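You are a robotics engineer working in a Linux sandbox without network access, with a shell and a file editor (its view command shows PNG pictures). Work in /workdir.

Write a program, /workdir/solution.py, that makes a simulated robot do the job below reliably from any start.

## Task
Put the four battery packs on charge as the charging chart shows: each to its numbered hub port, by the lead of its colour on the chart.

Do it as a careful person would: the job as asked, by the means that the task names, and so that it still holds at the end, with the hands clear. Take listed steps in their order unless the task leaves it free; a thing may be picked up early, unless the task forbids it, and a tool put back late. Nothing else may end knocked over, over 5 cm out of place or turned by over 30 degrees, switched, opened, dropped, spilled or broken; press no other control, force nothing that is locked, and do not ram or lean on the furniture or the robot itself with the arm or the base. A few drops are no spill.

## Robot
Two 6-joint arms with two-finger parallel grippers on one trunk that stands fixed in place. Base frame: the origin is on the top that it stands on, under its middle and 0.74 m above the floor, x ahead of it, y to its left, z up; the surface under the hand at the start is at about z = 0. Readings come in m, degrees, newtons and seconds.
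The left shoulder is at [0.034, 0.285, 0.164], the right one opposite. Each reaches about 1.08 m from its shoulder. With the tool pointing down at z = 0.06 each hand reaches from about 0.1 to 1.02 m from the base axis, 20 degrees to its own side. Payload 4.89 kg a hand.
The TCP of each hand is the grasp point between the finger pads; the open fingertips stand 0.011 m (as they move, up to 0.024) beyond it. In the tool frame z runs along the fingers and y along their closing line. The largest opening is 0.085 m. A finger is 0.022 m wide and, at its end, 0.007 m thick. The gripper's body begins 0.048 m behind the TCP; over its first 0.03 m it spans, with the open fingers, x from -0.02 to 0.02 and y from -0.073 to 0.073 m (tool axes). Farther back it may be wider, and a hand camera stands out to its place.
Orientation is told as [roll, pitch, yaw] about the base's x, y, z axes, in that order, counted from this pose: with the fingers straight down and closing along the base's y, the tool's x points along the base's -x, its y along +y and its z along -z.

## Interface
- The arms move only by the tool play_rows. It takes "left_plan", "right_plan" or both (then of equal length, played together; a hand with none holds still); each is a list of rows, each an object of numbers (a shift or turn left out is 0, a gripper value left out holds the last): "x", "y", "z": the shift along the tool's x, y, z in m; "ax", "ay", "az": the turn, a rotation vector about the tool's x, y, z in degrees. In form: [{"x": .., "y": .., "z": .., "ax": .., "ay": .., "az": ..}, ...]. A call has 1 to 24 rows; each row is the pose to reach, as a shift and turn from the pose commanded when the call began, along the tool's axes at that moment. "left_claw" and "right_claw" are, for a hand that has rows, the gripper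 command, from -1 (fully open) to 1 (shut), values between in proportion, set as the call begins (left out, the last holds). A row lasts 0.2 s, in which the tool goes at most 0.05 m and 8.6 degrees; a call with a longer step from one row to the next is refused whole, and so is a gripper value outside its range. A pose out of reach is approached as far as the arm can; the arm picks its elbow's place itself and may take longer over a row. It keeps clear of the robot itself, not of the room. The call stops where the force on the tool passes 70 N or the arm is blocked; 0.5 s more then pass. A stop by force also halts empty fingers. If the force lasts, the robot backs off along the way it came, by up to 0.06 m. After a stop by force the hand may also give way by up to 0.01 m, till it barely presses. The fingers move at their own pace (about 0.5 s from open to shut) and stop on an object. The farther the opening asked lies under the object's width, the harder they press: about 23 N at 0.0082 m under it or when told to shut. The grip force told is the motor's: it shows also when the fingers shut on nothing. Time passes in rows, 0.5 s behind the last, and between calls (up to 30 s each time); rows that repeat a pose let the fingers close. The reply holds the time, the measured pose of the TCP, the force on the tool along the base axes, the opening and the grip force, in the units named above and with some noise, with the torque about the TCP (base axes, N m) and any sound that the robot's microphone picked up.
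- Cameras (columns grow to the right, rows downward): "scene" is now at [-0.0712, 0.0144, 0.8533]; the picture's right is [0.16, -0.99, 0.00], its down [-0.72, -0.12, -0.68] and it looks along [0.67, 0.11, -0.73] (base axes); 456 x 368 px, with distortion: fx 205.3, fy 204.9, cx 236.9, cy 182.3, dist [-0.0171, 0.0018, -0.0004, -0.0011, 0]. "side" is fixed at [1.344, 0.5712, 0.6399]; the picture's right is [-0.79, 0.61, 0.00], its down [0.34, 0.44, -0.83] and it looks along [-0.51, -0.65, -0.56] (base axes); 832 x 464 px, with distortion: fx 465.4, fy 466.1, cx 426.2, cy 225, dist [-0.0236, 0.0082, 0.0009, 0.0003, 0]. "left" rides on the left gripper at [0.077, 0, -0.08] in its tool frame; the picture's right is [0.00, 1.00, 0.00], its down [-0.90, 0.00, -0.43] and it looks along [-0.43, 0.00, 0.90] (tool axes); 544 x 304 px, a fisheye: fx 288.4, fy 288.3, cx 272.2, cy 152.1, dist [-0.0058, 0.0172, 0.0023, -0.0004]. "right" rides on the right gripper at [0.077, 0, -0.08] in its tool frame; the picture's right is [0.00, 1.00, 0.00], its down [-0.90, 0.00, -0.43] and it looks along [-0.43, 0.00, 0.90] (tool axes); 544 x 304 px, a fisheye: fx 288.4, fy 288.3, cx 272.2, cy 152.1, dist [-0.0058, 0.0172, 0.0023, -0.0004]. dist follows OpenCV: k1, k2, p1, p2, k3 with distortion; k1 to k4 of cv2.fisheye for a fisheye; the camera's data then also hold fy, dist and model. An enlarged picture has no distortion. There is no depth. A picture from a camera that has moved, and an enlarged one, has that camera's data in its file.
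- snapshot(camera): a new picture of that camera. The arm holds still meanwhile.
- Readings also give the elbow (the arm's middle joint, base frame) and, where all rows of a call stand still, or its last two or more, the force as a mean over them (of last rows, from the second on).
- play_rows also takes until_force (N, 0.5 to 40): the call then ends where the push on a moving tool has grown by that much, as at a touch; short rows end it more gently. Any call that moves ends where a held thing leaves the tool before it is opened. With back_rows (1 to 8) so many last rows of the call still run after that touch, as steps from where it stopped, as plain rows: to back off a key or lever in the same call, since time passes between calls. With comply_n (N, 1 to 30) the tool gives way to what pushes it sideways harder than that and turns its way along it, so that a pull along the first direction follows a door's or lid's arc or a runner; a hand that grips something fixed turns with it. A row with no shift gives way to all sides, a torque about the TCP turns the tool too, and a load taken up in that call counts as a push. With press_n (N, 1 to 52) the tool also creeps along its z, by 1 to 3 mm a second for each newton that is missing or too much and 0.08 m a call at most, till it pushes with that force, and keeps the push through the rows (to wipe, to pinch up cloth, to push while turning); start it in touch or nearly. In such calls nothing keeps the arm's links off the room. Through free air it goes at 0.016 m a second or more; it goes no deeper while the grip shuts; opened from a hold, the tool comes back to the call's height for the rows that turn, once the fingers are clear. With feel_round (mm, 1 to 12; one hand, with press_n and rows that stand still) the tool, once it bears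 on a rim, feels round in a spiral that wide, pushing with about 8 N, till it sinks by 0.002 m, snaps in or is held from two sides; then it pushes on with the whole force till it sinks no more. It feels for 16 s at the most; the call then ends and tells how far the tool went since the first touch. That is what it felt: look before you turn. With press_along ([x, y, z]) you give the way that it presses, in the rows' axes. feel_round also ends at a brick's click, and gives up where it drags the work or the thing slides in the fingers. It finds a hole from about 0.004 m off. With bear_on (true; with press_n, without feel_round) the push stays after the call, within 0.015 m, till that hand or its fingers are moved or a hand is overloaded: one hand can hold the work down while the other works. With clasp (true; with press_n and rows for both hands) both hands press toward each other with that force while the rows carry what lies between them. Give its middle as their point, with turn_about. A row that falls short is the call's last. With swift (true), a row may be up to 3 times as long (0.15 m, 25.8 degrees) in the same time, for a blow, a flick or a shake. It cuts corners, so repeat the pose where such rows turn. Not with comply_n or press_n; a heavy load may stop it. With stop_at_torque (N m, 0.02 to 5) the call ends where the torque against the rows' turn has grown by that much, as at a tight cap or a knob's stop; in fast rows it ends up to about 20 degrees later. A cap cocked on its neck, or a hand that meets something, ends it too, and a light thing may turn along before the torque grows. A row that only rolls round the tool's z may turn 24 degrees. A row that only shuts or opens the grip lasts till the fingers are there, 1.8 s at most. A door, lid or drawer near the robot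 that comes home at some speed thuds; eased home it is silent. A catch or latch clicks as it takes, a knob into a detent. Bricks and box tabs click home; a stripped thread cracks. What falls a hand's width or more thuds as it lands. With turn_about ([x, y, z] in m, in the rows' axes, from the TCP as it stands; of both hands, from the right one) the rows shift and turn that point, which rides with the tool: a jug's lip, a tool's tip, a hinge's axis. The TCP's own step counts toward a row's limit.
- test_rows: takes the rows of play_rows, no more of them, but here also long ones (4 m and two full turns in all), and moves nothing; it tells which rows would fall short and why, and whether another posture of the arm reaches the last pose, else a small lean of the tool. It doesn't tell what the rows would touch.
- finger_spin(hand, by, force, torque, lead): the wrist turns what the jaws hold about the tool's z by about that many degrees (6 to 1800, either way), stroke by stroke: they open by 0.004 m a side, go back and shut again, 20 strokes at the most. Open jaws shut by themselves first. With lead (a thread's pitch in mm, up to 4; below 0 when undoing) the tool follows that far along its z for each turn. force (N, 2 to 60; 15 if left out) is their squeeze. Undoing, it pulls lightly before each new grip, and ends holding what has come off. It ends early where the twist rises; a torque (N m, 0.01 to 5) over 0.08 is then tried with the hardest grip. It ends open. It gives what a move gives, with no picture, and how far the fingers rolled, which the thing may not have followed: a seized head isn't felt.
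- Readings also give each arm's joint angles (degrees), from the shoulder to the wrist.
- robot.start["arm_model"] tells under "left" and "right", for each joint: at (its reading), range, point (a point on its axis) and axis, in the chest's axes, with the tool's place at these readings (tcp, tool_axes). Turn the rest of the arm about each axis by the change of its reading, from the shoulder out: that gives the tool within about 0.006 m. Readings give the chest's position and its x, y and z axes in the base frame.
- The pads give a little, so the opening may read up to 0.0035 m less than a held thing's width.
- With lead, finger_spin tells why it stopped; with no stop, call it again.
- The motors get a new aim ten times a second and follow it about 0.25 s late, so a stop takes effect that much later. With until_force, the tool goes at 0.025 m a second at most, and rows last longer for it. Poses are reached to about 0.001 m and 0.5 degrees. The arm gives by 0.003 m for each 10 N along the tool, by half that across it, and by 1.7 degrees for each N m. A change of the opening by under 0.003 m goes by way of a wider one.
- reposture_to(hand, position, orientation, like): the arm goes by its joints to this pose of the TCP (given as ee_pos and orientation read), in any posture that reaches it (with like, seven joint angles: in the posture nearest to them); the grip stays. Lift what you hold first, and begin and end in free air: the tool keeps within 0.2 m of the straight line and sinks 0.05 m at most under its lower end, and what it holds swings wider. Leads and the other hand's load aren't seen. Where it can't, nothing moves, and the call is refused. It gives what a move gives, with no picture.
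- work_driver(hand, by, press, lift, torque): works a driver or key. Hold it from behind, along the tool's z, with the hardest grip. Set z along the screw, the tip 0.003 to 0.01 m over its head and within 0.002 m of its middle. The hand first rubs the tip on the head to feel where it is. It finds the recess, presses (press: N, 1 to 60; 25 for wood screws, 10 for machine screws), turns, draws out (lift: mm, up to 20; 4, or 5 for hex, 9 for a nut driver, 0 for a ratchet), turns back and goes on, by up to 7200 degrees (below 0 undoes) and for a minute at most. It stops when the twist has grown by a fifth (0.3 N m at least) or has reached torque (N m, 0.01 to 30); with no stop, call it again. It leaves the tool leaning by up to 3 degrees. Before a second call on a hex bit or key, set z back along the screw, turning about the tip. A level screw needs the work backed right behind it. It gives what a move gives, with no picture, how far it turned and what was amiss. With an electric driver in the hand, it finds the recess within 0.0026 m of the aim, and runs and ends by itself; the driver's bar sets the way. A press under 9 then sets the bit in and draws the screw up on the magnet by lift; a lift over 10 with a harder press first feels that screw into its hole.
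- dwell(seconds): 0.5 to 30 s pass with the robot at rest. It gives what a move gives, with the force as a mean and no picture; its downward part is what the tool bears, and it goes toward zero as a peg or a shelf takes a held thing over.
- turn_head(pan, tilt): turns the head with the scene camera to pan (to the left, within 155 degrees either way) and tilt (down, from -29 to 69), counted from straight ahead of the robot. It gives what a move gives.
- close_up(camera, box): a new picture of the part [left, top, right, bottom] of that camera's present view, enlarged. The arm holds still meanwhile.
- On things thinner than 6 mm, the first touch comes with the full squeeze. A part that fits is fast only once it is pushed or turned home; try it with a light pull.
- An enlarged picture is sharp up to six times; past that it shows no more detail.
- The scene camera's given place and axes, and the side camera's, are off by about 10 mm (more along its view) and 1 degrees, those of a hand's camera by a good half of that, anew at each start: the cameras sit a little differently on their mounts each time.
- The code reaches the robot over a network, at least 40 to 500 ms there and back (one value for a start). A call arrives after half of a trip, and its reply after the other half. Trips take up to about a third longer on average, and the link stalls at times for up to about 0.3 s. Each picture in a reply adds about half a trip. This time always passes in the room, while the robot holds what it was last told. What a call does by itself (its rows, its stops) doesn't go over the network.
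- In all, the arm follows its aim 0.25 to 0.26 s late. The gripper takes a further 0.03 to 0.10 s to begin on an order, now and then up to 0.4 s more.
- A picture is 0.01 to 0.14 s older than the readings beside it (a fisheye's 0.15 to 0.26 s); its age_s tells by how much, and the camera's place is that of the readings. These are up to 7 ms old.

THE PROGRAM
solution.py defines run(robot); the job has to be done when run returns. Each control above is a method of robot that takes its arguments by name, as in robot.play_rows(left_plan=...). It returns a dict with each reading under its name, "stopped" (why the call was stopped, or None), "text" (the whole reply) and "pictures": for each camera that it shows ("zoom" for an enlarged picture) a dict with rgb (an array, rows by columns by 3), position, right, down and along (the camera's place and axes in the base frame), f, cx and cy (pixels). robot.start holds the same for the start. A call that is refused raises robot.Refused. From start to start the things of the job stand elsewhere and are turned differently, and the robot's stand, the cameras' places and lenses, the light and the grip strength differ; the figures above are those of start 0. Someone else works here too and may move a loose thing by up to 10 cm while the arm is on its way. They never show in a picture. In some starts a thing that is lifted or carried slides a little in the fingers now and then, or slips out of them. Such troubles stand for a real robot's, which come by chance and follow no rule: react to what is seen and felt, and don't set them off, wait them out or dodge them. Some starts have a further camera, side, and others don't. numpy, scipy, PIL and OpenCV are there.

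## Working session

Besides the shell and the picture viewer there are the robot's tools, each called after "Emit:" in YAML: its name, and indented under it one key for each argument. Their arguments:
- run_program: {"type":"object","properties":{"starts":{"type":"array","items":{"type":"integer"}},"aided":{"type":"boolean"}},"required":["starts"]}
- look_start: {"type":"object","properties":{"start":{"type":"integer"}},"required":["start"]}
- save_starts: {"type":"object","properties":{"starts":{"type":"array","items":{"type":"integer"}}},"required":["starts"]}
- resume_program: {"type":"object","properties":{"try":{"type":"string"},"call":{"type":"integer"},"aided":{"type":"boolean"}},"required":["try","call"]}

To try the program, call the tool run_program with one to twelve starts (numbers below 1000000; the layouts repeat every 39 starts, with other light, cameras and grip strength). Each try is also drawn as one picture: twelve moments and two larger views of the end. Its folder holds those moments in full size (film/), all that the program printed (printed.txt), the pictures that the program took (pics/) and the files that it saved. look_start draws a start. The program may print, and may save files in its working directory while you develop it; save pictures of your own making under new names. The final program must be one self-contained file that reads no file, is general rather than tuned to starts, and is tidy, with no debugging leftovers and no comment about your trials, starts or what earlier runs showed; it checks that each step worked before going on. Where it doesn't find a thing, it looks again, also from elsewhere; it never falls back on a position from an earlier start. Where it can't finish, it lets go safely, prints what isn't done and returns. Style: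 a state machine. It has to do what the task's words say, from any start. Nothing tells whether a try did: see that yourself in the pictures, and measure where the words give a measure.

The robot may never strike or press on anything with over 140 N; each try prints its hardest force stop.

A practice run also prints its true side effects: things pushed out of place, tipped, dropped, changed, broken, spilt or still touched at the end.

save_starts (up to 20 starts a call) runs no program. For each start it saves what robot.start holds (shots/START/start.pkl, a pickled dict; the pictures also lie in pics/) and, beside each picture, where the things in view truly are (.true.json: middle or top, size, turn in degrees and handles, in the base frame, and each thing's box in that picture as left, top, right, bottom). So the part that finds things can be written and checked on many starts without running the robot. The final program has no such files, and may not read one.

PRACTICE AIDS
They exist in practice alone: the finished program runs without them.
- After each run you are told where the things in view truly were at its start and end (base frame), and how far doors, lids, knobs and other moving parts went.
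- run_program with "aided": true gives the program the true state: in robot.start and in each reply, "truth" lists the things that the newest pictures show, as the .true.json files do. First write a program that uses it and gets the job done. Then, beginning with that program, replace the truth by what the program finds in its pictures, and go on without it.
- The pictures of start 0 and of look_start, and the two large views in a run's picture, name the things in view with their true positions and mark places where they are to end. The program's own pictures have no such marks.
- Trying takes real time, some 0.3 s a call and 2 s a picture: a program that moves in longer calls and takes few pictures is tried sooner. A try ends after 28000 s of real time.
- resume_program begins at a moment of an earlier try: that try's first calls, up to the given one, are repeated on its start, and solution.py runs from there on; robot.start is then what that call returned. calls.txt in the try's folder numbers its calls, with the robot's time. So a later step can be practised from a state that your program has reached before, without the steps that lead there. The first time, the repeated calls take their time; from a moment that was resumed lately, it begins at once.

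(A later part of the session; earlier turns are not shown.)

```bash
cd /workdir && sed -n 1,330p src/f_job.py
```

```text
# ---------------------------------------------------------------- grips

PAD_REACH = 0.022         # from the TCP to the axis of a plug held by the fingertips
FINGER_WIDTH, FINGER_THICKNESS, FINGER_PLAY = 0.022, 0.007, 0.005
APPROACH = 0.028          # how far above a grip the hand arrives and leaves
NOSE_HOLD = -0.012        # the foremost hold, counted back from a plug's middle
INSERT_TILTS, FETCH_TILTS, MOST_YAW = (10, 5, 0), (0, 10, 20, 28), 135
KNUCKLES = np.array([(x, y, 0.0) for x in (-0.021, 0.011) for y in (-0.04, 0.04)])
CLEAR = 8.0               # square millimetres of cord under the fingers that count as none


@dataclass(frozen=True, eq=False)
class Grip:
    """Where and how the fingers take a lead: raised off the table, and then drawn back by draw before the lift."""
    point: np.ndarray
    yaw: float
    tilt: float
    width: float
    raised: float = 0.001
    draw: float = 0.0

    @property
    def axes(self):
        return tool_axes(self.yaw, self.tilt)

    @property
    def carried_tilt(self):
        return min(self.tilt, max(INSERT_TILTS))

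    @property
    def touch(self):
        """The height of the TCP with the fingertips on the table."""
        return 0.0238 * np.cos(np.radians(self.tilt)) + FINGER_WIDTH / 2 * np.sin(np.radians(self.tilt))

    @property
    def tcp(self):
        tcp = self.point - PAD_REACH * self.axes[:, 2]
        return at_height(tcp, max(tcp[2], self.touch))

    def clears(self, row):
        """Whether the fingers' knuckles find room beside the row when their tips are on the table."""
        return row.gap(self.point + KNUCKLES @ turn("z", self.yaw).T).min() > 0.001


def rate_holds(patch, plug, row):
    """The ways to take hold of a lying plug, each with the clutter that the fingers meet there; the best first."""
    length, width, _ = plug.kind.body
    foreign = patch.shown(*(colour for colour in COLOURS if colour != plug.colour))
    others = foreign | patch.shown(plug.colour) & ~patch.near(patch.outline(plug), 0.002)
    others |= row.gap(patch.points) < 0.003
    along, across = patch.local(plug.middle, plug.yaw)
    nose = -length / 2 - plug.kind.tip[0]

    def rated(point, yaw, width, drawback):
        ahead, aside = np.abs(patch.local(point, yaw))
        zone = (ahead < FINGER_WIDTH / 2 + 0.002) & (aside < width / 2 + FINGER_PLAY + FINGER_THICKNESS + 0.001)
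        between = aside < width / 2 + 0.0025
        clutter = patch.area(zone & others & ~between) + 3 * patch.area(zone & foreign & between)
        cover = others & (np.abs(across) < plug.kind.body[1] / 2 + 0.004) & (along > nose)
        cover &= along < min((point - plug.middle) @ heading(plug.yaw), length / 2)
        draw = along[cover].max() - nose + 0.006 if patch.area(cover) > CLEAR else 0.0
        raised = 0.0 if width == CORD_WIDTH else 0.001 if clutter < CLEAR else CORD_WIDTH
        return max(clutter, CLEAR) + drawback, Grip(point, yaw, 0.0, width, raised, draw)

    found = [rated(plug.behind(back), plug.yaw, width, drawback)
             for back, drawback in ((plug.kind.hold, 0), (-0.003, 3), (0.015, 5), (NOSE_HOLD, 8)) if plug.match]
    found += [rated(at_height(point, CORD_WIDTH / 2), yaw, CORD_WIDTH, 40 + 400 * distance(point, plug.middle))
              for point, yaw in patch.follow_cord(plug, 0.078) if distance(point, plug.middle) > 0.028]
    return sorted((entry for entry in found if entry[1].clears(row)), key=lambda entry: entry[0])


def sits_well(plug, seat):
    """A plug that has come unlatched stands out a little or hangs askew."""
    return (plug.middle - seat.middle) @ heading(seat.yaw) < 0.001 and abs(wrap(plug.yaw - seat.yaw)) < 2.5


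# ---------------------------------------------------------------- the job

MARGIN, LEAST_MARGIN = 0.008, 0.002  # between an arm and a stand
CARRY_HEIGHT, HOVER_HEIGHT = 0.05, 0.115
SEATING_FORCE = 16
AIMS = ((0, 0), (0, 0.002), (0, -0.002), (0.002, 0), (-0.002, 0))
FETCH_COST, STUCK_COST = 3.0, 8.0
MOST_TRIES, MOST_RESEATS, MOST_SETBACKS, MOST_SURVEYS = 9, 2, 20, 6


class Job:
    """A state machine: each state is a method that gives the next state."""

    def __init__(self, robot):
        self.link = Link(robot)
        self.arm, self.other = Arm(self.link, "right"), Arm(self.link, "left")
        self.leaflet = self.leaflet_home = self.chart = self.row = None
        self.labels, self.facing, self.plan, self.seats = {}, 0.0, {}, {}
        self.leads, self.rivals, self.lay, self.planner, self.rooms = {}, set(), Lay((), (), 0), None, {}
        self.offered, self.latched, self.checked = set(), set(), set()
        self.tries, self.failures, self.reseats = Counter(), Counter(), Counter()
        self.plug = self.goal = self.grip = self.offset = None
        self.fallback, self.trouble, self.setbacks, self.idle_swaps = self.look_for_leaflet, None, 0, 0

    def run(self):
        state = self.look_for_leaflet
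        while state:
            try:
                state = state()
            except Trouble as trouble:
                print(f"{state.__name__}: {trouble}")
                self.trouble, self.setbacks = trouble, self.setbacks + 1
                state = self.recover if self.setbacks < MOST_SETBACKS + MOST_SURVEYS else None
        self.report()

    # ------------------------------------------------------------ places and reach

    @property
    def hub(self):
        return hub_middle(self.labels)

    def leaflet_aside(self, arm):
        """Where the leaflet is out of this arm's way."""
        if self.leaflet:
            x = (self.leaflet_home or self.leaflet).top[0] + 0.045
            return Stand(np.array([x, -0.085 * arm.side, STAND_TOP]), 180.0)

    def obstacles(self, leaflet):
        return np.vstack([-Z, *(thing.points for thing in (leaflet, self.chart, self.row) if thing)])

    def room(self, arm, grip):
        """The arm's room at the grip and above it, once the leaflet is out of its way."""
        key = arm, *np.round(grip.tcp, 3), round(grip.yaw), grip.tilt
        if key not in self.rooms:
            obstacles = self.obstacles(self.leaflet_aside(arm))
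            self.rooms[key] = min(arm.clearance(grip.tcp + up * Z, grip.axes, obstacles) for up in (APPROACH, 0.0))
        return self.rooms[key]

    def direct_grip(self, arm, plug):
        """A grip by which this arm can take the plug and put it in, or None."""
        seat = self.seats[plug.key]
        for tilt in INSERT_TILTS if abs(plug.yaw) < MOST_YAW else ():
            grip = Grip(plug.behind(plug.kind.hold), plug.yaw, tilt, plug.kind.body[1])
            entry = replace(grip, point=seat.behind(plug.kind.hold + 0.02), yaw=seat.yaw)
            if self.room(arm, entry) > MARGIN and self.room(arm, grip) > MARGIN:
                return grip

    def fetching_grips(self, arm, holds):
        """The holds that this arm reaches, turned and tilted to suit it; failing that, those it only just reaches."""
        choices = [[replace(hold, yaw=yaw, tilt=tilt) for yaw in (wrap(hold.yaw), wrap(hold.yaw + 180))
                    if abs(yaw) < MOST_YAW for tilt in FETCH_TILTS] for hold in holds]
        easy = [next((grip for grip in grips if self.room(arm, grip) > MARGIN), None) for grips in choices]
        tight = (grip for grips in choices for grip in grips if self.room(arm, grip) > LEAST_MARGIN)
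        return list(filter(None, easy)) or sorted(tight, key=lambda grip: -self.room(arm, grip))

    def any_grip(self, arm, plug):
        if plug.lying and self.tries[plug.key] < MOST_TRIES:
            holds = [Grip(plug.behind(back), plug.yaw, 0.0, plug.kind.body[1]) for back in (0.0, NOSE_HOLD)]
            return next(iter(self.fetching_grips(arm, holds)), None)

    def effort(self, plug):
        """The arms that can get on with this plug, each with what it costs; under None if neither can."""
        arms = (self.arm, self.other) if self.tries[plug.key] < MOST_TRIES else ()
        fetches = ((arm, self.any_grip(arm, plug)) for arm in arms)
        return ({arm: 0.0 for arm in arms if self.direct_grip(arm, plug)}
                or {arm: FETCH_COST + (self.room(arm, grip) < MARGIN) for arm, grip in fetches if grip}
                or {None: STUCK_COST})

    def has_room(self, tcp, axes, margin=MARGIN):
        return self.arm.clearance(tcp, axes, self.obstacles(self.leaflet)) > margin

    def go(self, tcp, axes, pace=ROW_SHIFT):
        """Goes to a pose: straight if the arm has room all the way, else drawn in to the row."""
        arm = self.arm
        if not self.has_room(tcp, axes, 0.0):
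            raise Trouble(f"the {arm.name} arm has no room at {np.round(tcp, 2)}")
        way = ((arm.tcp + share * (tcp - arm.tcp), axes_between(arm.axes, axes, share))
               for share in np.linspace(0.15, 0.85, 6))
        if self.row and not all(self.has_room(*pose, LEAST_MARGIN) for pose in way):
            height = max(arm.tcp[2], tcp[2], CARRY_HEIGHT + PAD_REACH)
            for place, pose in ((arm.tcp, arm.axes), (tcp, axes)):
                arm.move(np.array([min(place[0], self.row.face + 0.06), place[1], height]), pose, pace)
        arm.move(tcp, axes, pace)

    def views(self, poses, boxes=list):
        """The views from those poses, given as (tcp, yaw, tilt), at which the arm has room."""
        for tcp, yaw, tilt in poses:
            if self.has_room(np.array(tcp), tool_axes(yaw, tilt)):
                self.go(np.array(tcp), tool_axes(yaw, tilt))
                yield self.arm.look(*boxes())

    def park(self, arm):
        if arm.tcp[2] < 0.2:
            arm.move(at_height(arm.tcp, 0.2))
        if arm.tcp[0] < 0.65 and arm.tcp[2] < 0.39:
            arm.move(at_height(arm.tcp, 0.4))
        arm.move(np.array([0.56, 0.27 * arm.side, 0.4]), tool_axes())

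    def swap_arms(self):
        self.park(self.arm)
        self.arm, self.other = self.other, self.arm

    # ------------------------------------------------------------ the survey

    def find_leaflet_again(self):
        x, y = self.leaflet.top[:2] if self.leaflet else (0.24, -0.03)
        views = self.views(((x + 0.015, y + aside * self.arm.side, 0.47), 0, -20) for aside in (0.02, 0.09, -0.05))
        found = next(filter(None, map(find_leaflet, views)), None)
        if self.leaflet and not found:
            raise Trouble("the leaflet was not found again")
        self.leaflet = found

    def look_for_leaflet(self):
        """The leaflet stands between the shoulders, where a far reach would bring an upper arm down on it."""
        for arm in (self.other, self.arm):
            self.park(arm)
            arm.grip(WIDE_OPEN)
        self.find_leaflet_again()
        return self.survey

    def survey(self):
        """Finds the hub and the packs, and by their labels calibrates this hand's camera."""
        self.fallback = self.survey
        arm, side, vary = self.arm, self.arm.side, 0.004 * self.setbacks
        middle = self.hub[1] if self.labels else 0.0
        self.park(arm)
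        for view in self.views(((x + vary, middle + aside * side, 0.28), 0, 0)
                               for x in (0.62, 0.70) for aside in (0.1, -0.04, 0.24)):
            hub = find_hub(view)
            if hub is not None:
                break
        else:
            raise Trouble("the hub was not found")
        poses = [((hub[0] + ahead - vary, hub[1] + (aside + vary) * side, z), yaw * side, tilt)
                 for ahead, aside, z, yaw, tilt in (
                     (-0.05, 0.04, 0.16, 0, 10), (-0.01, 0.10, 0.16, 0, -15), (0.0, 0.02, 0.17, -80, 0),
                     (0.0, 0.08, 0.17, -160, 0), (-0.03, 0.22, 0.15, 0, 0), (0.0, 0.16, 0.17, 80, 0))]
        views = [view, *self.views(poses)]
        arm.move(arm.tcp + 0.05 * Z, tool_axes())
        labels, self.facing = calibrate(views, hub)
        arm.mount = view.mount
        self.labels.update({name: place for name, place in labels.items()
                            if name not in self.labels or (place[1] - hub[1]) * side > 0})
        return self.assign_sockets if self.plan else self.read_plan

    def read_plan(self):
        """Reads the chart, and sees where its stand is."""
        guess = Stand(at_height(self.hub - 0.3 * X, STAND_TOP), 0.0)
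        x, y = self.hub[:2]
        for view in self.views(((x + ahead, y + aside, 0.28), 0, tilt) for ahead, aside, tilt in (
                (-0.13, -0.02, -35), (-0.14, 0.04, -30), (-0.12, -0.10, -38), (-0.16, -0.02, -30))):
            reading = read_chart(view, guess)
            if reading:
                self.chart, self.plan, self.rooms = reading[0], self.plan or reading[1], {}
                if self.seats:
                    return self.make_room
                print("chart:", ", ".join(f"pack {letter} by the {colour} lead to port {digit}"
                                          for colour, (letter, digit) in self.plan.items()))
                self.swap_arms()
                return self.survey
        raise Trouble("the chart could not be read")

    def assign_sockets(self):
        """Gives each plug its seat: the large one in the hub's port, the small one in the pack."""
        self.swap_arms()
        if any(letter not in self.labels for letter, _ in self.plan.values()):
            raise Trouble("not all packs of the chart were found")
        for colour, (letter, digit) in self.plan.items():
            for kind, label, setback in ((LARGE, digit, DIGIT_SETBACK), (SMALL, letter, LETTER_SETBACK)):
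                middle = self.labels[label] + heading(self.facing) * (setback + kind.body[0] / 2 + 0.0005)
                self.seats[colour, kind] = Plug(colour, kind, at_height(middle, SOCKET_HEIGHT), self.facing, home=True)
        spans = {colour: sorted(self.seats[colour, kind].middle[1] for kind in KINDS) for colour in self.plan}
        gaps = {(a, b): max(spans[a][0] - spans[b][1], spans[b][0] - spans[a][1]) for a, b in combinations(spans, 2)}
        self.rivals = set(max(gaps, key=gaps.get)) if max(gaps.values()) > 0 else set()
        sides = [place[1] for place in self.labels.values()]
        self.row, self.setbacks = Row(self.hub[0] + DIGIT_SETBACK, min(sides) - 0.05, max(sides) + 0.05), 0
        return self.make_room

    # ------------------------------------------------------------ the leaflet

    def slide_leaflet(self, goal):
        """Slides the leaflet by its top edge till it is seen at the goal."""
        arm = self.arm

        def pose(stand, depth):
            axes = turn("z", stand.yaw - 180) @ turn("y", STAND_LEAN) @ tool_axes(-90 * arm.side)
            return stand.top + depth * axes[:, 2], axes

        for _ in range(4):
            if distance(self.leaflet.top, goal.top) < 0.012 and abs(wrap(self.leaflet.yaw - goal.yaw)) < 5:
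                return
            arm.move(*pose(self.leaflet, -0.09))
            arm.move(*pose(self.leaflet, -0.04))
            if not arm.push(0.052 * arm.axes[:, 2], 4, pace=0.005):
                for gap in (0.025, 0.012, 0.0):
                    arm.grip(gap)
            if 0.001 < arm.gap < 0.01:
                self.leaflet_home = self.leaflet_home or self.leaflet
                rear, front = sorted((self.leaflet, goal), key=lambda stand: stand.top[0])
                for stand in (Stand(np.array([front.top[0], rear.top[1], STAND_TOP]), goal.yaw), goal):
                    arm.move(*pose(stand, 0.012), pace=0.012)
                    self.leaflet = stand
            arm.grip(WIDE_OPEN)
            arm.move(arm.tcp - 0.1 * arm.axes[:, 2])
            self.find_leaflet_again()
        raise Trouble("the leaflet did not slide to its place")

    def make_room(self):
        self.fallback = self.make_room
        if self.leaflet:
            self.park(self.arm)
            self.arm.grip(WIDE_OPEN)
            self.find_leaflet_again()
            self.slide_leaflet(self.leaflet_aside(self.arm))
            self.park(self.arm)
        return self.overview

    # ------------------------------------------------------------ choosing the next move

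    def latched_seats(self, colour):
        return [self.seats[colour, kind] for kind in KINDS if (colour, kind) in self.latched]

    def plugs_in(self, patch, colour):
        """The plugs of this colour that the patch shows, in their sockets or loose."""
        socketed = []
        for seat in (self.seats[colour, kind] for kind in KINDS if (colour, kind) in self.offered):
            plug = find_in_socket(patch.view, seat, 0.0005)
            if plug:
                socketed.append(seat if seat.key in self.latched else plug)
        return find_plugs(patch, self.row, colour, socketed, self.latched_seats(colour))

    def overview(self):
```

```bash
cd /workdir && sed -n 331,640p src/f_job.py
```

```text
        """Looks over the table: what is home, and how the leads lie. One beyond the view is taken as last seen."""
        self.fallback = self.overview
        arm, face, unseen, sightings = self.arm, self.row.face, set(self.plan), {}
        wanted = set(self.leads if self.leads and not self.idle_swaps else self.plan)
        arm.grip(WIDE_OPEN)
        poses = [((face + 0.08, self.hub[1] + aside * arm.side, z), yaw * arm.side, tilt)
                 for aside, z, yaw, tilt in ((0.12, 0.26, 0, 5), (0.04, 0.27, -17, 8), (0.26, 0.22, 0, 5),
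                                             (0.08, 0.2, 0, 5))]
        first = self.setbacks % len(poses)
        for number, view in enumerate(self.views(poses[first:] + poses[:first], arm.halves)):
            patch = Patch(view, np.array([face + 0.155, self.hub[1], LYING_HEIGHT]), 0.45, 1.1, 0.001)
            for colour in sorted(unseen):
                lead = self.leads.get(colour)
                if not lead or lead.shows_in(view):
                    plugs = self.plugs_in(patch, colour)
                    if len(plugs) == len(KINDS):
                        unseen.remove(colour)
                    if plugs and (colour not in sightings or colour not in unseen):
                        sightings[colour] = patch, plugs
                elif colour not in sightings and (number or not lead.doubt):
                    unseen.remove(colour)
            if not unseen & wanted:
                break
        for colour, (patch, plugs) in sightings.items():
            self.leads[colour] = trace_lead(patch, self.row, plugs)
            self.latched -= {plug.key for plug in self.leads[colour].plugs if plug.lying and plug.match}
        return self.check_crossings

    def as_it_lies(self, crossing):
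        """The crossing told from the lead that is seen to be the lower, or else was so before; None if unknown."""
        point = self.leads[crossing.lower].place(crossing.along_lower)
        poses = (((self.row.face + 0.08, point[1] + aside * self.arm.side, 0.2), 0, 10)
                 for aside in (0.0, 0.05, 0.14, 0.2))
        for view in islice(self.views(poses, lambda: [self.arm.box(point, 0.08)]), 2):
            top = uppermost(view, point, crossing.upper, crossing.lower)
            if top:
                return crossing if top > 0 else crossing.flipped()
        slips = {way: min((way.slip(before) for pair in self.lay.crossings for before in pair), default=np.inf)
                 for way in (crossing, crossing.flipped())}
        return min(slips, key=slips.get) if min(slips.values()) < MOST_SLIP else None

    def check_crossings(self):
        """Sees which lead is on top wherever two cross that are not both home."""
        leads, pairs, twist = tuple(self.leads.values()), [], 0
        for a, b in combinations(leads, 2):
            pairs.append(frozenset(filter(None, map(self.as_it_lies, a.crossings(b) if a.loose or b.loose else ()))))
            twist += twist_of(pairs[-1]) if {a.colour, b.colour} == self.rivals else 0
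        self.lay = Lay(leads, tuple(pairs), twist)
        return self.choose

    def best_shift(self, plug, grip, limit=np.inf):
        """Where best to lay a plug so held, its tip toward the sockets: the cost of the job then, and the plug laid."""
        turning = np.clip(grip.yaw + self.facing - plug.yaw, -100, 100) - grip.yaw
        hold = turn("z", turning) @ (grip.point - plug.middle)
        y = plug.middle[1] + np.clip(self.seats[plug.key].middle[1] - plug.middle[1], -0.03, 0.03)
        area = grid(np.array([self.row.face + 0.095, round(y, 2), LYING_HEIGHT]), 0.12, 0.27, 0.03)
        grip = replace(grip, yaw=grip.yaw + turning, tilt=grip.carried_tilt)
        places = [replace(plug, middle=place, yaw=wrap(plug.yaw + turning)) for place in area.reshape(-1, 3)
                  if self.room(self.arm, replace(grip, point=place + hold)) > MARGIN]
        return self.planner.best_shift(self.lay, self.arm, plug, filter(self.leads[plug.colour].spans, places), limit)

    def weigh_shifts(self, course):
        """Takes up a shift instead of the course's first step, if one of them makes the rest easier by enough."""
        cost, hard = course.cost, {step.plug.key for step in course.steps if step.hardship > SHIFT_COST}
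        if hard or abs(course.twist) > 1:
            hard |= {(colour, kind) for pair in self.lay.crossings for crossing in pair
                     for colour in (crossing.lower, crossing.upper) for kind in KINDS}
        for plug in (plug for lead in self.lay.leads for plug in lead.plugs if plug.key in hard):
            grip, weariness = self.any_grip(self.arm, plug), 0.5 * self.tries[plug.key]
            shifted, laid = self.best_shift(plug, grip, cost - weariness) if grip else (cost, None)
            if laid:
                cost, self.plug, self.goal = shifted + weariness, plug, laid

    def choose(self):
        """Picks the plug to put in, to lay elsewhere or to check next, or leaves the turn to the other arm."""
        self.planner, self.plug = Planner(self.seats, self.rivals, self.effort), None
        courses = [course for course in self.planner.courses(self.lay, self.arm) if course.steps[0].arm]
        if self.idle_swaps:
            courses = [course for course in courses if course.steps[0].arm is self.arm] or courses
        if courses:
            course = min(courses, key=lambda course: course.cost)
            if course.steps[0].arm is self.arm:
                self.plug, self.goal = course.steps[0].plug, self.seats[course.steps[0].plug.key]
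            self.weigh_shifts(course)
        if self.plug:
            self.idle_swaps = 0
            self.tries[self.plug.key] += 1
            return self.inspect if self.plug.lying else self.inspect_socket
        for key, seat in self.seats.items():
            if not courses and key in self.latched - self.checked and self.direct_grip(self.arm, seat):
                self.plug = self.goal = seat
                return self.inspect_socket
        self.idle_swaps += 1
        if self.idle_swaps > 3 or not courses and (len(self.checked) == len(self.seats) or self.idle_swaps > 1):
            return self.tidy_up
        self.fallback = self.make_room
        self.swap_arms()
        return self.make_room

    def close_views(self, plug):
        poses = (((max(plug.middle[0] - back, self.row.face + 0.085), plug.middle[1], z), 0, tilt)
                 for back, z, tilt in ((0.01, HOVER_HEIGHT, 0), (0.03, HOVER_HEIGHT, 10), (0.06, 0.1, 20),
                                       (0.09, 0.1, 25)))
        return islice(self.views(poses, lambda: [self.arm.box(plug.behind(0.02), 0.17)]), 2)

    def find_closely(self, seen):
        """The plug as a close view shows it, and that view's patch. One that stays hidden stands for its cord's end."""
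        patch = None
        for view in self.close_views(seen):
            patch = Patch(view, seen.behind(0.02), 0.17, 0.17, 0.0005)
            spots = [spot for spot in patch.lumps(seen.colour) if distance(spot, seen.middle) < 0.025]
            fits = [fit_plug(view, seen.colour, spot, 0.00025) for spot in spots or [seen.middle]]
            for plug in sorted(fits, key=lambda fit: -fit.match):
                if plug.match > 0.6 and apart_from(plug.middle, self.latched_seats(seen.colour), view):
                    if plug.kind is not seen.kind and (plug.match < 0.85 or plug.key in self.latched):
                        plug = fit_plug(view, seen.colour, plug.middle, 0.00025, (seen.kind,))
                    return plug, patch
        if patch is None or seen.match and not self.failures[seen.key]:
            raise Trouble(f"the {seen} is not where it was seen")
        line = self.leads[seen.colour].line_from(seen.kind)
        return replace(seen, middle=line[1], yaw=np.angle(flat(line[3] - line[2]), deg=True), match=0.0), patch

    def inspect(self):
        """Looks closely at the chosen plug, and picks a grip with room for the fingers."""
        plug, patch = self.find_closely(self.plug)
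        self.plug, choices, failures = plug, rate_holds(patch, plug, self.row), self.failures[plug.key]
        plain = self.goal.home and plug.match > 0.75 and failures < 2 and choices and choices[0][0] == CLEAR
        direct = plain and self.direct_grip(self.arm, plug)
        if direct:
            self.grip, self.goal = replace(direct, draw=choices[0][1].draw), self.seats[plug.key]
            return self.grasp
        grips = self.fetching_grips(self.arm, [hold for _, hold in choices])
        if not grips:
            raise Trouble(f"the fingers find no room at the {plug}")
        self.grip = grips[failures % len(grips)]
        self.goal = self.best_shift(plug, self.grip)[1]
        if self.goal is None:
            raise Trouble(f"there is no place to lay the {plug}")
        return self.grasp

    def inspect_socket(self):
        """Looks closely at a plug in its socket; one that may not be latched is to be pulled and put in anew."""
        seat = self.goal
        plug = next(filter(None, (find_in_socket(view, seat, 0.00025) for view in self.close_views(seat))), None)
        if plug is None:
            self.latched.discard(seat.key)
            raise Trouble(f"the {seat} is not in its socket")
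        if seat.key in self.latched and (sits_well(plug, seat) or self.reseats[seat.key] >= MOST_RESEATS):
            self.checked.add(seat.key)
            return self.choose
        self.reseats[seat.key] += 1
        self.plug, self.grip, self.idle_swaps = plug, self.direct_grip(self.arm, plug), 0
        if self.grip is None:
            raise Trouble(f"the {seat} is out of reach")
        return self.grasp

    # ------------------------------------------------------------ moving a plug

    def check_held(self):
        """A plug that is to go in must be held squarely; for a shift any hold will do."""
        least, most = (self.grip.width,) * 2 if self.goal.home else (CORD_WIDTH, LARGE.body[1])
        if not least - 0.002 < self.arm.gap < most + 0.002 or self.arm.reading("finger_force") < 5:
            raise Trouble(f"the fingers do not hold the {self.plug} (gap {1000 * self.arm.gap:.1f} mm)")

    def holding(self, middle, yaw):
        """The tool's pose that gives the held plug this middle and yaw."""
        yaw = wrap(yaw + self.grip.yaw - self.plug.yaw)
        return middle - turn("z", yaw) @ self.offset, tool_axes(yaw, self.grip.carried_tilt)

    def grasp(self):
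        arm, grip, plug = self.arm, self.grip, self.plug
        self.checked.clear()
        arm.grip(grip.width + 2 * FINGER_PLAY)
        self.go(grip.tcp + APPROACH * Z, grip.axes, pace=0.025)
        arm.settle(grip.tcp + 0.015 * Z, grip.axes, 0.001)
        arm.push(-(0.02 if plug.lying else 0.015) * Z, 3)
        if arm.tcp[2] > grip.tcp[2] + 0.006:
            raise Trouble(f"the fingers came down on something at the {plug}")
        if plug.lying and grip.raised:
            arm.move(at_height(arm.tcp, max(arm.tcp[2] + 0.001, grip.touch + grip.raised)))
        arm.grip(0.0)
        self.check_held()
        self.offset = (plug.middle - arm.tcp) @ turn("z", grip.yaw)
        if grip.width > CORD_WIDTH:
            self.offset[1] = 0.0
        return self.lift if plug.lying else self.pull_out

    def pull_out(self):
        self.latched.discard(self.plug.key)
        self.arm.move(self.arm.tcp + heading(self.facing) * (self.plug.kind.tip[0] + 0.015), pace=0.004)
        self.check_held()
        return self.insert

    def lift(self):
        """Draws the plug out from under any cord, and raises it clear of the plugs that are home."""
        arm, drawn = self.arm, self.arm.tcp + heading(self.plug.yaw) * self.grip.draw + 0.001 * Z
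        if self.grip.draw and drawn[0] > self.row.face + 0.03 and self.has_room(drawn + APPROACH * Z, arm.axes):
            arm.move(drawn, pace=0.008)
        arm.move(arm.tcp + 0.02 * Z, pace=0.012)
        x = max(arm.tcp[0] - 0.04, self.row.face + 0.045)
        arm.move(np.array([x, arm.tcp[1], CARRY_HEIGHT - self.offset[2]]), pace=0.015)
        self.check_held()
        return self.carry

    def carry(self):
        """Carries the plug to just before its socket, or to where it is to be laid."""
        goal = self.goal
        place = goal.behind(goal.kind.tip[0] + 0.012) if goal.home else goal.middle
        self.go(*self.holding(at_height(place, CARRY_HEIGHT if goal.home else 0.04), goal.yaw), pace=0.02)
        self.check_held()
        return self.insert if goal.home else self.lay_down

    def insert(self):
        """Pushes the plug home till it snaps in, trying a little to each side if it won't."""
        arm, seat, out = self.arm, self.goal, heading(self.facing)
        gap = seat.kind.tip[0] + 0.005
        self.offered.add(seat.key)
        for aside, up in AIMS:
            arm.settle(*self.holding(seat.behind(gap) + aside * Y + up * Z, self.facing))
            snaps = self.link.snaps
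            arm.push(-out * (gap + 0.008), SEATING_FORCE)
            if self.link.snaps > snaps:
                self.latched.add(seat.key)
                self.setbacks = 0
                return self.release
            arm.move(arm.tcp + out * gap, pace=0.005)
            self.check_held()
        raise Trouble(f"the {seat} did not go in")

    def lay_down(self):
        self.arm.push((self.grip.touch - 0.004 - self.arm.tcp[2]) * Z, 3, pace=0.003)
        return self.release

    def release(self):
        self.lay = self.planner.outcome(self.lay, self.goal)[0]
        self.leads = {lead.colour: lead for lead in self.lay.leads}
        self.failures[self.goal.key], self.plug = 0, None
        self.withdraw()
        return self.overview

    def withdraw(self):
        """Lets go, and opens wide as soon as the fingertips are above the other plugs."""
        arm, self.offset = self.arm, None
        arm.grip(arm.gap + 0.008)
        if arm.push(0.016 * Z, 6, pace=0.004):
            raise Trouble("the fingers caught on something")
        arm.grip(WIDE_OPEN)
        arm.move(arm.tcp + 0.015 * Z)
        arm.move(np.array([min(arm.tcp[0], self.row.face + 0.08), arm.tcp[1], max(arm.tcp[2], HOVER_HEIGHT)]))

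    # ------------------------------------------------------------ trouble, and the end

    def recover(self):
        """Lays down what is held, gets clear, and takes the job up again while there is hope."""
        arm, holding, self.offset = self.arm, self.offset is not None, None
        if self.plug:
            self.failures[self.plug.key] += 1
            self.plug = None
        if holding and arm.gap > 0.002:
            arm.push(max(self.row.face + 0.06 - arm.tcp[0], 0.001) * X, 20)
            self.lay_down()
        if arm.tcp[2] < HOVER_HEIGHT - 0.005:
            self.withdraw()
        elif self.leaflet and distance(arm.tcp, self.leaflet.top) < 0.1:
            arm.grip(WIDE_OPEN)
            arm.move(arm.tcp - 0.1 * arm.axes[:, 2])
        if self.setbacks >= (MOST_SETBACKS if self.seats else MOST_SURVEYS):
            return self.tidy_up
        return self.read_plan if isinstance(self.trouble, Contact) and self.fallback == self.overview else self.fallback

    def tidy_up(self):
        self.fallback = self.tidy_up
        self.park(self.arm)
        self.arm.grip(WIDE_OPEN)
        if self.leaflet_home:
            self.find_leaflet_again()
            self.slide_leaflet(self.leaflet_home)
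            self.park(self.arm)

    def report(self):
        undone = [f"the {kind.name} {colour} plug is not in {socket}" for colour, (letter, digit) in self.plan.items()
                  for kind, socket in ((LARGE, f"port {digit}"), (SMALL, f"pack {letter}"))
                  if (colour, kind) not in self.latched]
        if not self.plan:
            undone.append("no pack is on charge, since the station or its chart was not made out")
        if self.leaflet_home and distance(self.leaflet.top, self.leaflet_home.top) > 0.03:
            undone.append("the leaflet is not back in its place")
        print("\n".join(f"not done: {what}" for what in undone) or "all packs are on charge as the chart shows")


def run(robot):
    Job(robot).run()
```

```bash
cd /workdir && cat dev/views.py dev/reach.py dev/film.py dev/zoom.py && sed -n 1,30p dev/lean.py && ls runs | tail -40
```

```text
import pickle, sys, cv2, numpy as np
sys.path.insert(0, '/workdir')
import main as M
def load(run):
    V = pickle.load(open('/workdir/runs/%s/views.pkl' % run, 'rb'))
    out = {}
    for k, v in V.items():
        w = M.View(v['pictures'] if 'pictures' in v else [v['picture']], v['tcp'], v['axes'], v['mount']); w.truth = v['truth']; w.extra = v.get('extra', {}); out[k] = w
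    return out
def true_plugs(v):
    out = {}
    for n, t in v.truth.items():
        if n.endswith('plug'):
            z, col, _ = n.split(); k = M.LARGE if z == 'large' else M.SMALL
            out[col, k] = M.Plug(col, k, np.array(t['centre']) + M.heading(t['yaw'] - 90) * (k.tip[0] - 0.008) / 2, M.wrap(t['yaw'] - 90))
    return out
def mont(imgs, cols, name='/workdir/tmp/a.png', labels=None):
    imgs = [np.ascontiguousarray(np.clip(i, 0, 255).astype(np.uint8)) for i in imgs]
    h = max(i.shape[0] for i in imgs); w = max(i.shape[1] for i in imgs)
    rows = -(-len(imgs) // cols); out = np.zeros((rows * h, cols * w, 3), np.uint8)
    for n, i in enumerate(imgs):
        if i.ndim == 2: i = np.dstack([i] * 3)
        i = i.copy()
        if labels: cv2.putText(i, str(labels[n]), (3, 13), 0, 0.45, (255, 255, 0), 1)
        out[n // cols * h:n // cols * h + i.shape[0], n % cols * w:n % cols * w + i.shape[1]] = i
    cv2.imwrite(name, out[..., ::-1])
if __name__ == '__main__':
    V = load(sys.argv[1]); cols = int(sys.argv[2]); scale = float(sys.argv[3])
    keys = [k for k in V if any(p in k for p in sys.argv[4:])]
    mont([cv2.resize(V[k].pictures[0]['rgb'], None, fx=scale, fy=scale, interpolation=cv2.INTER_AREA) for k in keys], cols, labels=keys)
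    print(keys)
import sys, pickle, json, glob; sys.path.insert(0,'/workdir/dev')
from lean import *
from truths import things
def layout(s):
    T = things(s); packs = [t['centre'][1] for t in T if t['name'] == 'battery pack']
    hy = min((-.1, -.05, 0, .05), key=lambda h: sum(min(abs(p - h - o) for o in (-.31, -.2, .2, .31)) for p in packs))
    c = ([t for t in T if t['name'] == 'charging chart'] + [dict(centre=[.465, hy], yaw=90)])[0]
    chart = Stand(np.array([c['centre'][0] - .056, c['centre'][1], .265]), c['yaw'] - 90)
    plugs = {}
    for t in T:
        if t['name'].endswith('plug'):
            z, col, _ = t['name'].split(); k = LARGE if z == 'large' else SMALL
            plugs[col, k] = Plug(col, k, np.array([*t['centre'][:2], .0045]), wrap(t['yaw'] - 90))
    return hy, chart, plugs
SEAT = {('green', SMALL): -.31, ('red', SMALL): -.2, ('yellow', SMALL): .2, ('blue', SMALL): .31, ('green', LARGE): -.054, ('yellow', LARGE): -.018, ('red', LARGE): .018, ('blue', LARGE): .09}
if __name__ == '__main__':
  for s in range(39):
    hy, chart, plugs = layout(s); out = []
    arms = [Arm(Link(R(s)), n) for n in ('right', 'left')]
    def ok(arm, point, yaw, tilt, m=.006):
        ob = np.vstack([chart.points(), Stand(np.array([.28, -.085 * arm.side, .262]), 180.).points()])
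        ax = tool_axes(yaw, tilt); tcp = point - .022 * ax[:, 2]
        return min(arm.clearance(tcp + dz * Z, ax, ob) for dz in (0, .035)) > m
    for key, p in sorted(plugs.items(), key=lambda kv: SEAT[kv[0]]):
        o = ''
        for arm in arms:
            pt = p.middle + heading(p.yaw) * p.kind.hold; seat = np.array([.77, hy + SEAT[key], .028])
            if any(ok(arm, pt, p.yaw, t) and ok(arm, seat, 0, t) for t in (10, 12)): o += arm.name[0].upper()
        if not o:
            for arm in arms:
                t = [t for t in (10, 20, 28, 35) if ok(arm, pt, p.yaw, t)]
                if t: o += arm.name[0] + str(t[0])
        out.append('%s%s:%-6s' % (key[0][0], key[1].name[0].upper(), o or '!!!'))
    ob = np.vstack([chart.points(), Stand(np.array([.235, hy, .262]), 180.).points()])
    print('%2d %5.2f %5.2f' % (s, hy, chart.top[1] - hy), ''.join(out), [round(a.clearance(np.array([.77, hy + .05 * a.side, .32]), tool_axes(0, -8), ob), 2) for a in arms])
"""film.py RUN [RUN..]: the overviews from above, with the traced lines. LAST=1: only the last of each run."""
import os; from views import *
from main import *
ims = []; lab = []
for run in sys.argv[1:]:
    V = load(run); ks = [k for k in V if 'overview' in k]
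    lo, hi = map(int, os.environ.get('R', '0,9999').split(','))
    ks = [k for k in ks if lo <= int(k.split('_')[0]) <= hi]
    for k in ks[-1:] if os.environ.get('LAST') else ks:
        v = V[k]; P = grid(np.array([.895, -.04, .0045]), .37, 1.0, .001); im = np.ascontiguousarray(v.sample(P).astype(np.uint8))
        for c, line in v.extra.items():
            for p in np.int32(((line - P[0, 0]) / .001)[:, 1::-1]): cv2.circle(im, tuple(map(int, p)), 1, (0, 0, 0), -1)
        s = float(os.environ.get('S', .6)); ims.append(cv2.resize(im, None, fx=s, fy=s, interpolation=cv2.INTER_AREA)); lab.append(run[4:] + ' ' + k[:4])
mont(ims, int(os.environ.get('C', 3)), labels=lab)
"""zoom.py RUN x y rows cols key..: rectified crops"""
from views import *
from main import *
V = load(sys.argv[1]); x, y, r, c = map(float, sys.argv[2:6]); ks = [k for p in sys.argv[6:] for k in V if k.startswith(p)]
import os
mont([V[k].sample(grid(np.array([x, y, .0045]), r, c, float(os.environ.get('STEP', .0005)))) for k in ks], int(os.environ.get('C', 3)), labels=ks)
import sys, pickle; sys.path.insert(0,'/workdir/dev')
from views import *
from main import *
np.set_printoptions(precision=3, suppress=True)
class R:
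    def __init__(s, n): s.start = pickle.load(open('/workdir/shots/%d/start.pkl' % n, 'rb'))
def parts(arm, tcp, axes):
    angles = arm.rest.copy()
    angles[-1] += arm.side * np.radians(tool_yaw(axes) - tool_yaw(arm.rest_axes))
    for _ in range(100):
        place, rotation, pivots, hinges = arm.forward(angles)
        error = np.r_[tcp - place, 0.3 * Rotation.from_matrix(axes @ rotation.T).as_rotvec()]
        if np.linalg.norm(error) < 3e-4: break
        J = np.vstack([np.cross(hinges, place - pivots).T, 0.3 * hinges.T])
        step = J.T @ np.linalg.solve(J @ J.T + 1e-4 * np.eye(6), error)
        angles = np.clip(angles + step * min(1.0, 0.3 / np.abs(step).max()), *arm.limits.T)
    shoulder, elbow, wrist = pivots[1:4]
    upper_end = elbow + hinges[1] * ((shoulder - elbow) @ hinges[1])
    return np.degrees(angles), shoulder, upper_end, elbow, wrist, np.linalg.norm(error)
if __name__ == '__main__':
  for s, tcp, yaw, tilt, cy, cx in [(4, (.9352,-.1834,.041), 34, 10, -.086, .47), (4, (.9307,-.188,.0264), 31, 10, -.086, .47), (19, (.867,-.053,.115), 0, 0, -.039,.47), (24, (.873,.039,.115),0,0,-.05,.461), (32,(.943,-.19,.05),45,10,-.1,.461)]:
    arm = Arm(Link(R(s)), 'right')
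    V = load('012_start%d' % s); rd = None
    for k in V:
        if 'read_plan' in k: rd = rd or read_chart(V[k], Stand(np.array([.41, -.05 if s != 32 else -.1, STAND_TOP]), 0.0))
    a, sh, ue, el, wr, err = parts(arm, np.array(tcp), tool_axes(yaw, tilt))
    print(s, 'j', a, 'sh', sh, 'ue', ue, 'el', el, 'wr', wr, 'err %.4f' % err)
    print('   chart', rd[0], [t for n, t in V[k].truth.items() if 'chart' in n or 'leaflet' in n])
    for name, st in (('chart', rd[0]), ('leaflet', Stand(np.array([.277, .085, .262]), 180.))):
        P = st.points(); print('   ', name, [round(float(segment_distance(P, a_, b_).min()), 3) for a_, b_ in ((sh, ue), (ue, el), (el, wr))], P[np.argmin(segment_distance(P, sh, ue))])
012_start22
012_start24
012_start32
012_start37
012_start38
012_start4
012_start8
012_start9
013_start19
014_start0
015_start4
015_start8
016_start12
016_start13
016_start14
016_start18
016_start22
016_start24
016_start27
016_start31
016_start38
016_start9
017_start0
017_start37
017_start4
018_start0
018_start37
018_start4
019_start14
019_start23
019_start24
019_start28
019_start3
019_start30
019_start31
019_start33
019_start35
019_start38
019_start6
019_start9
```

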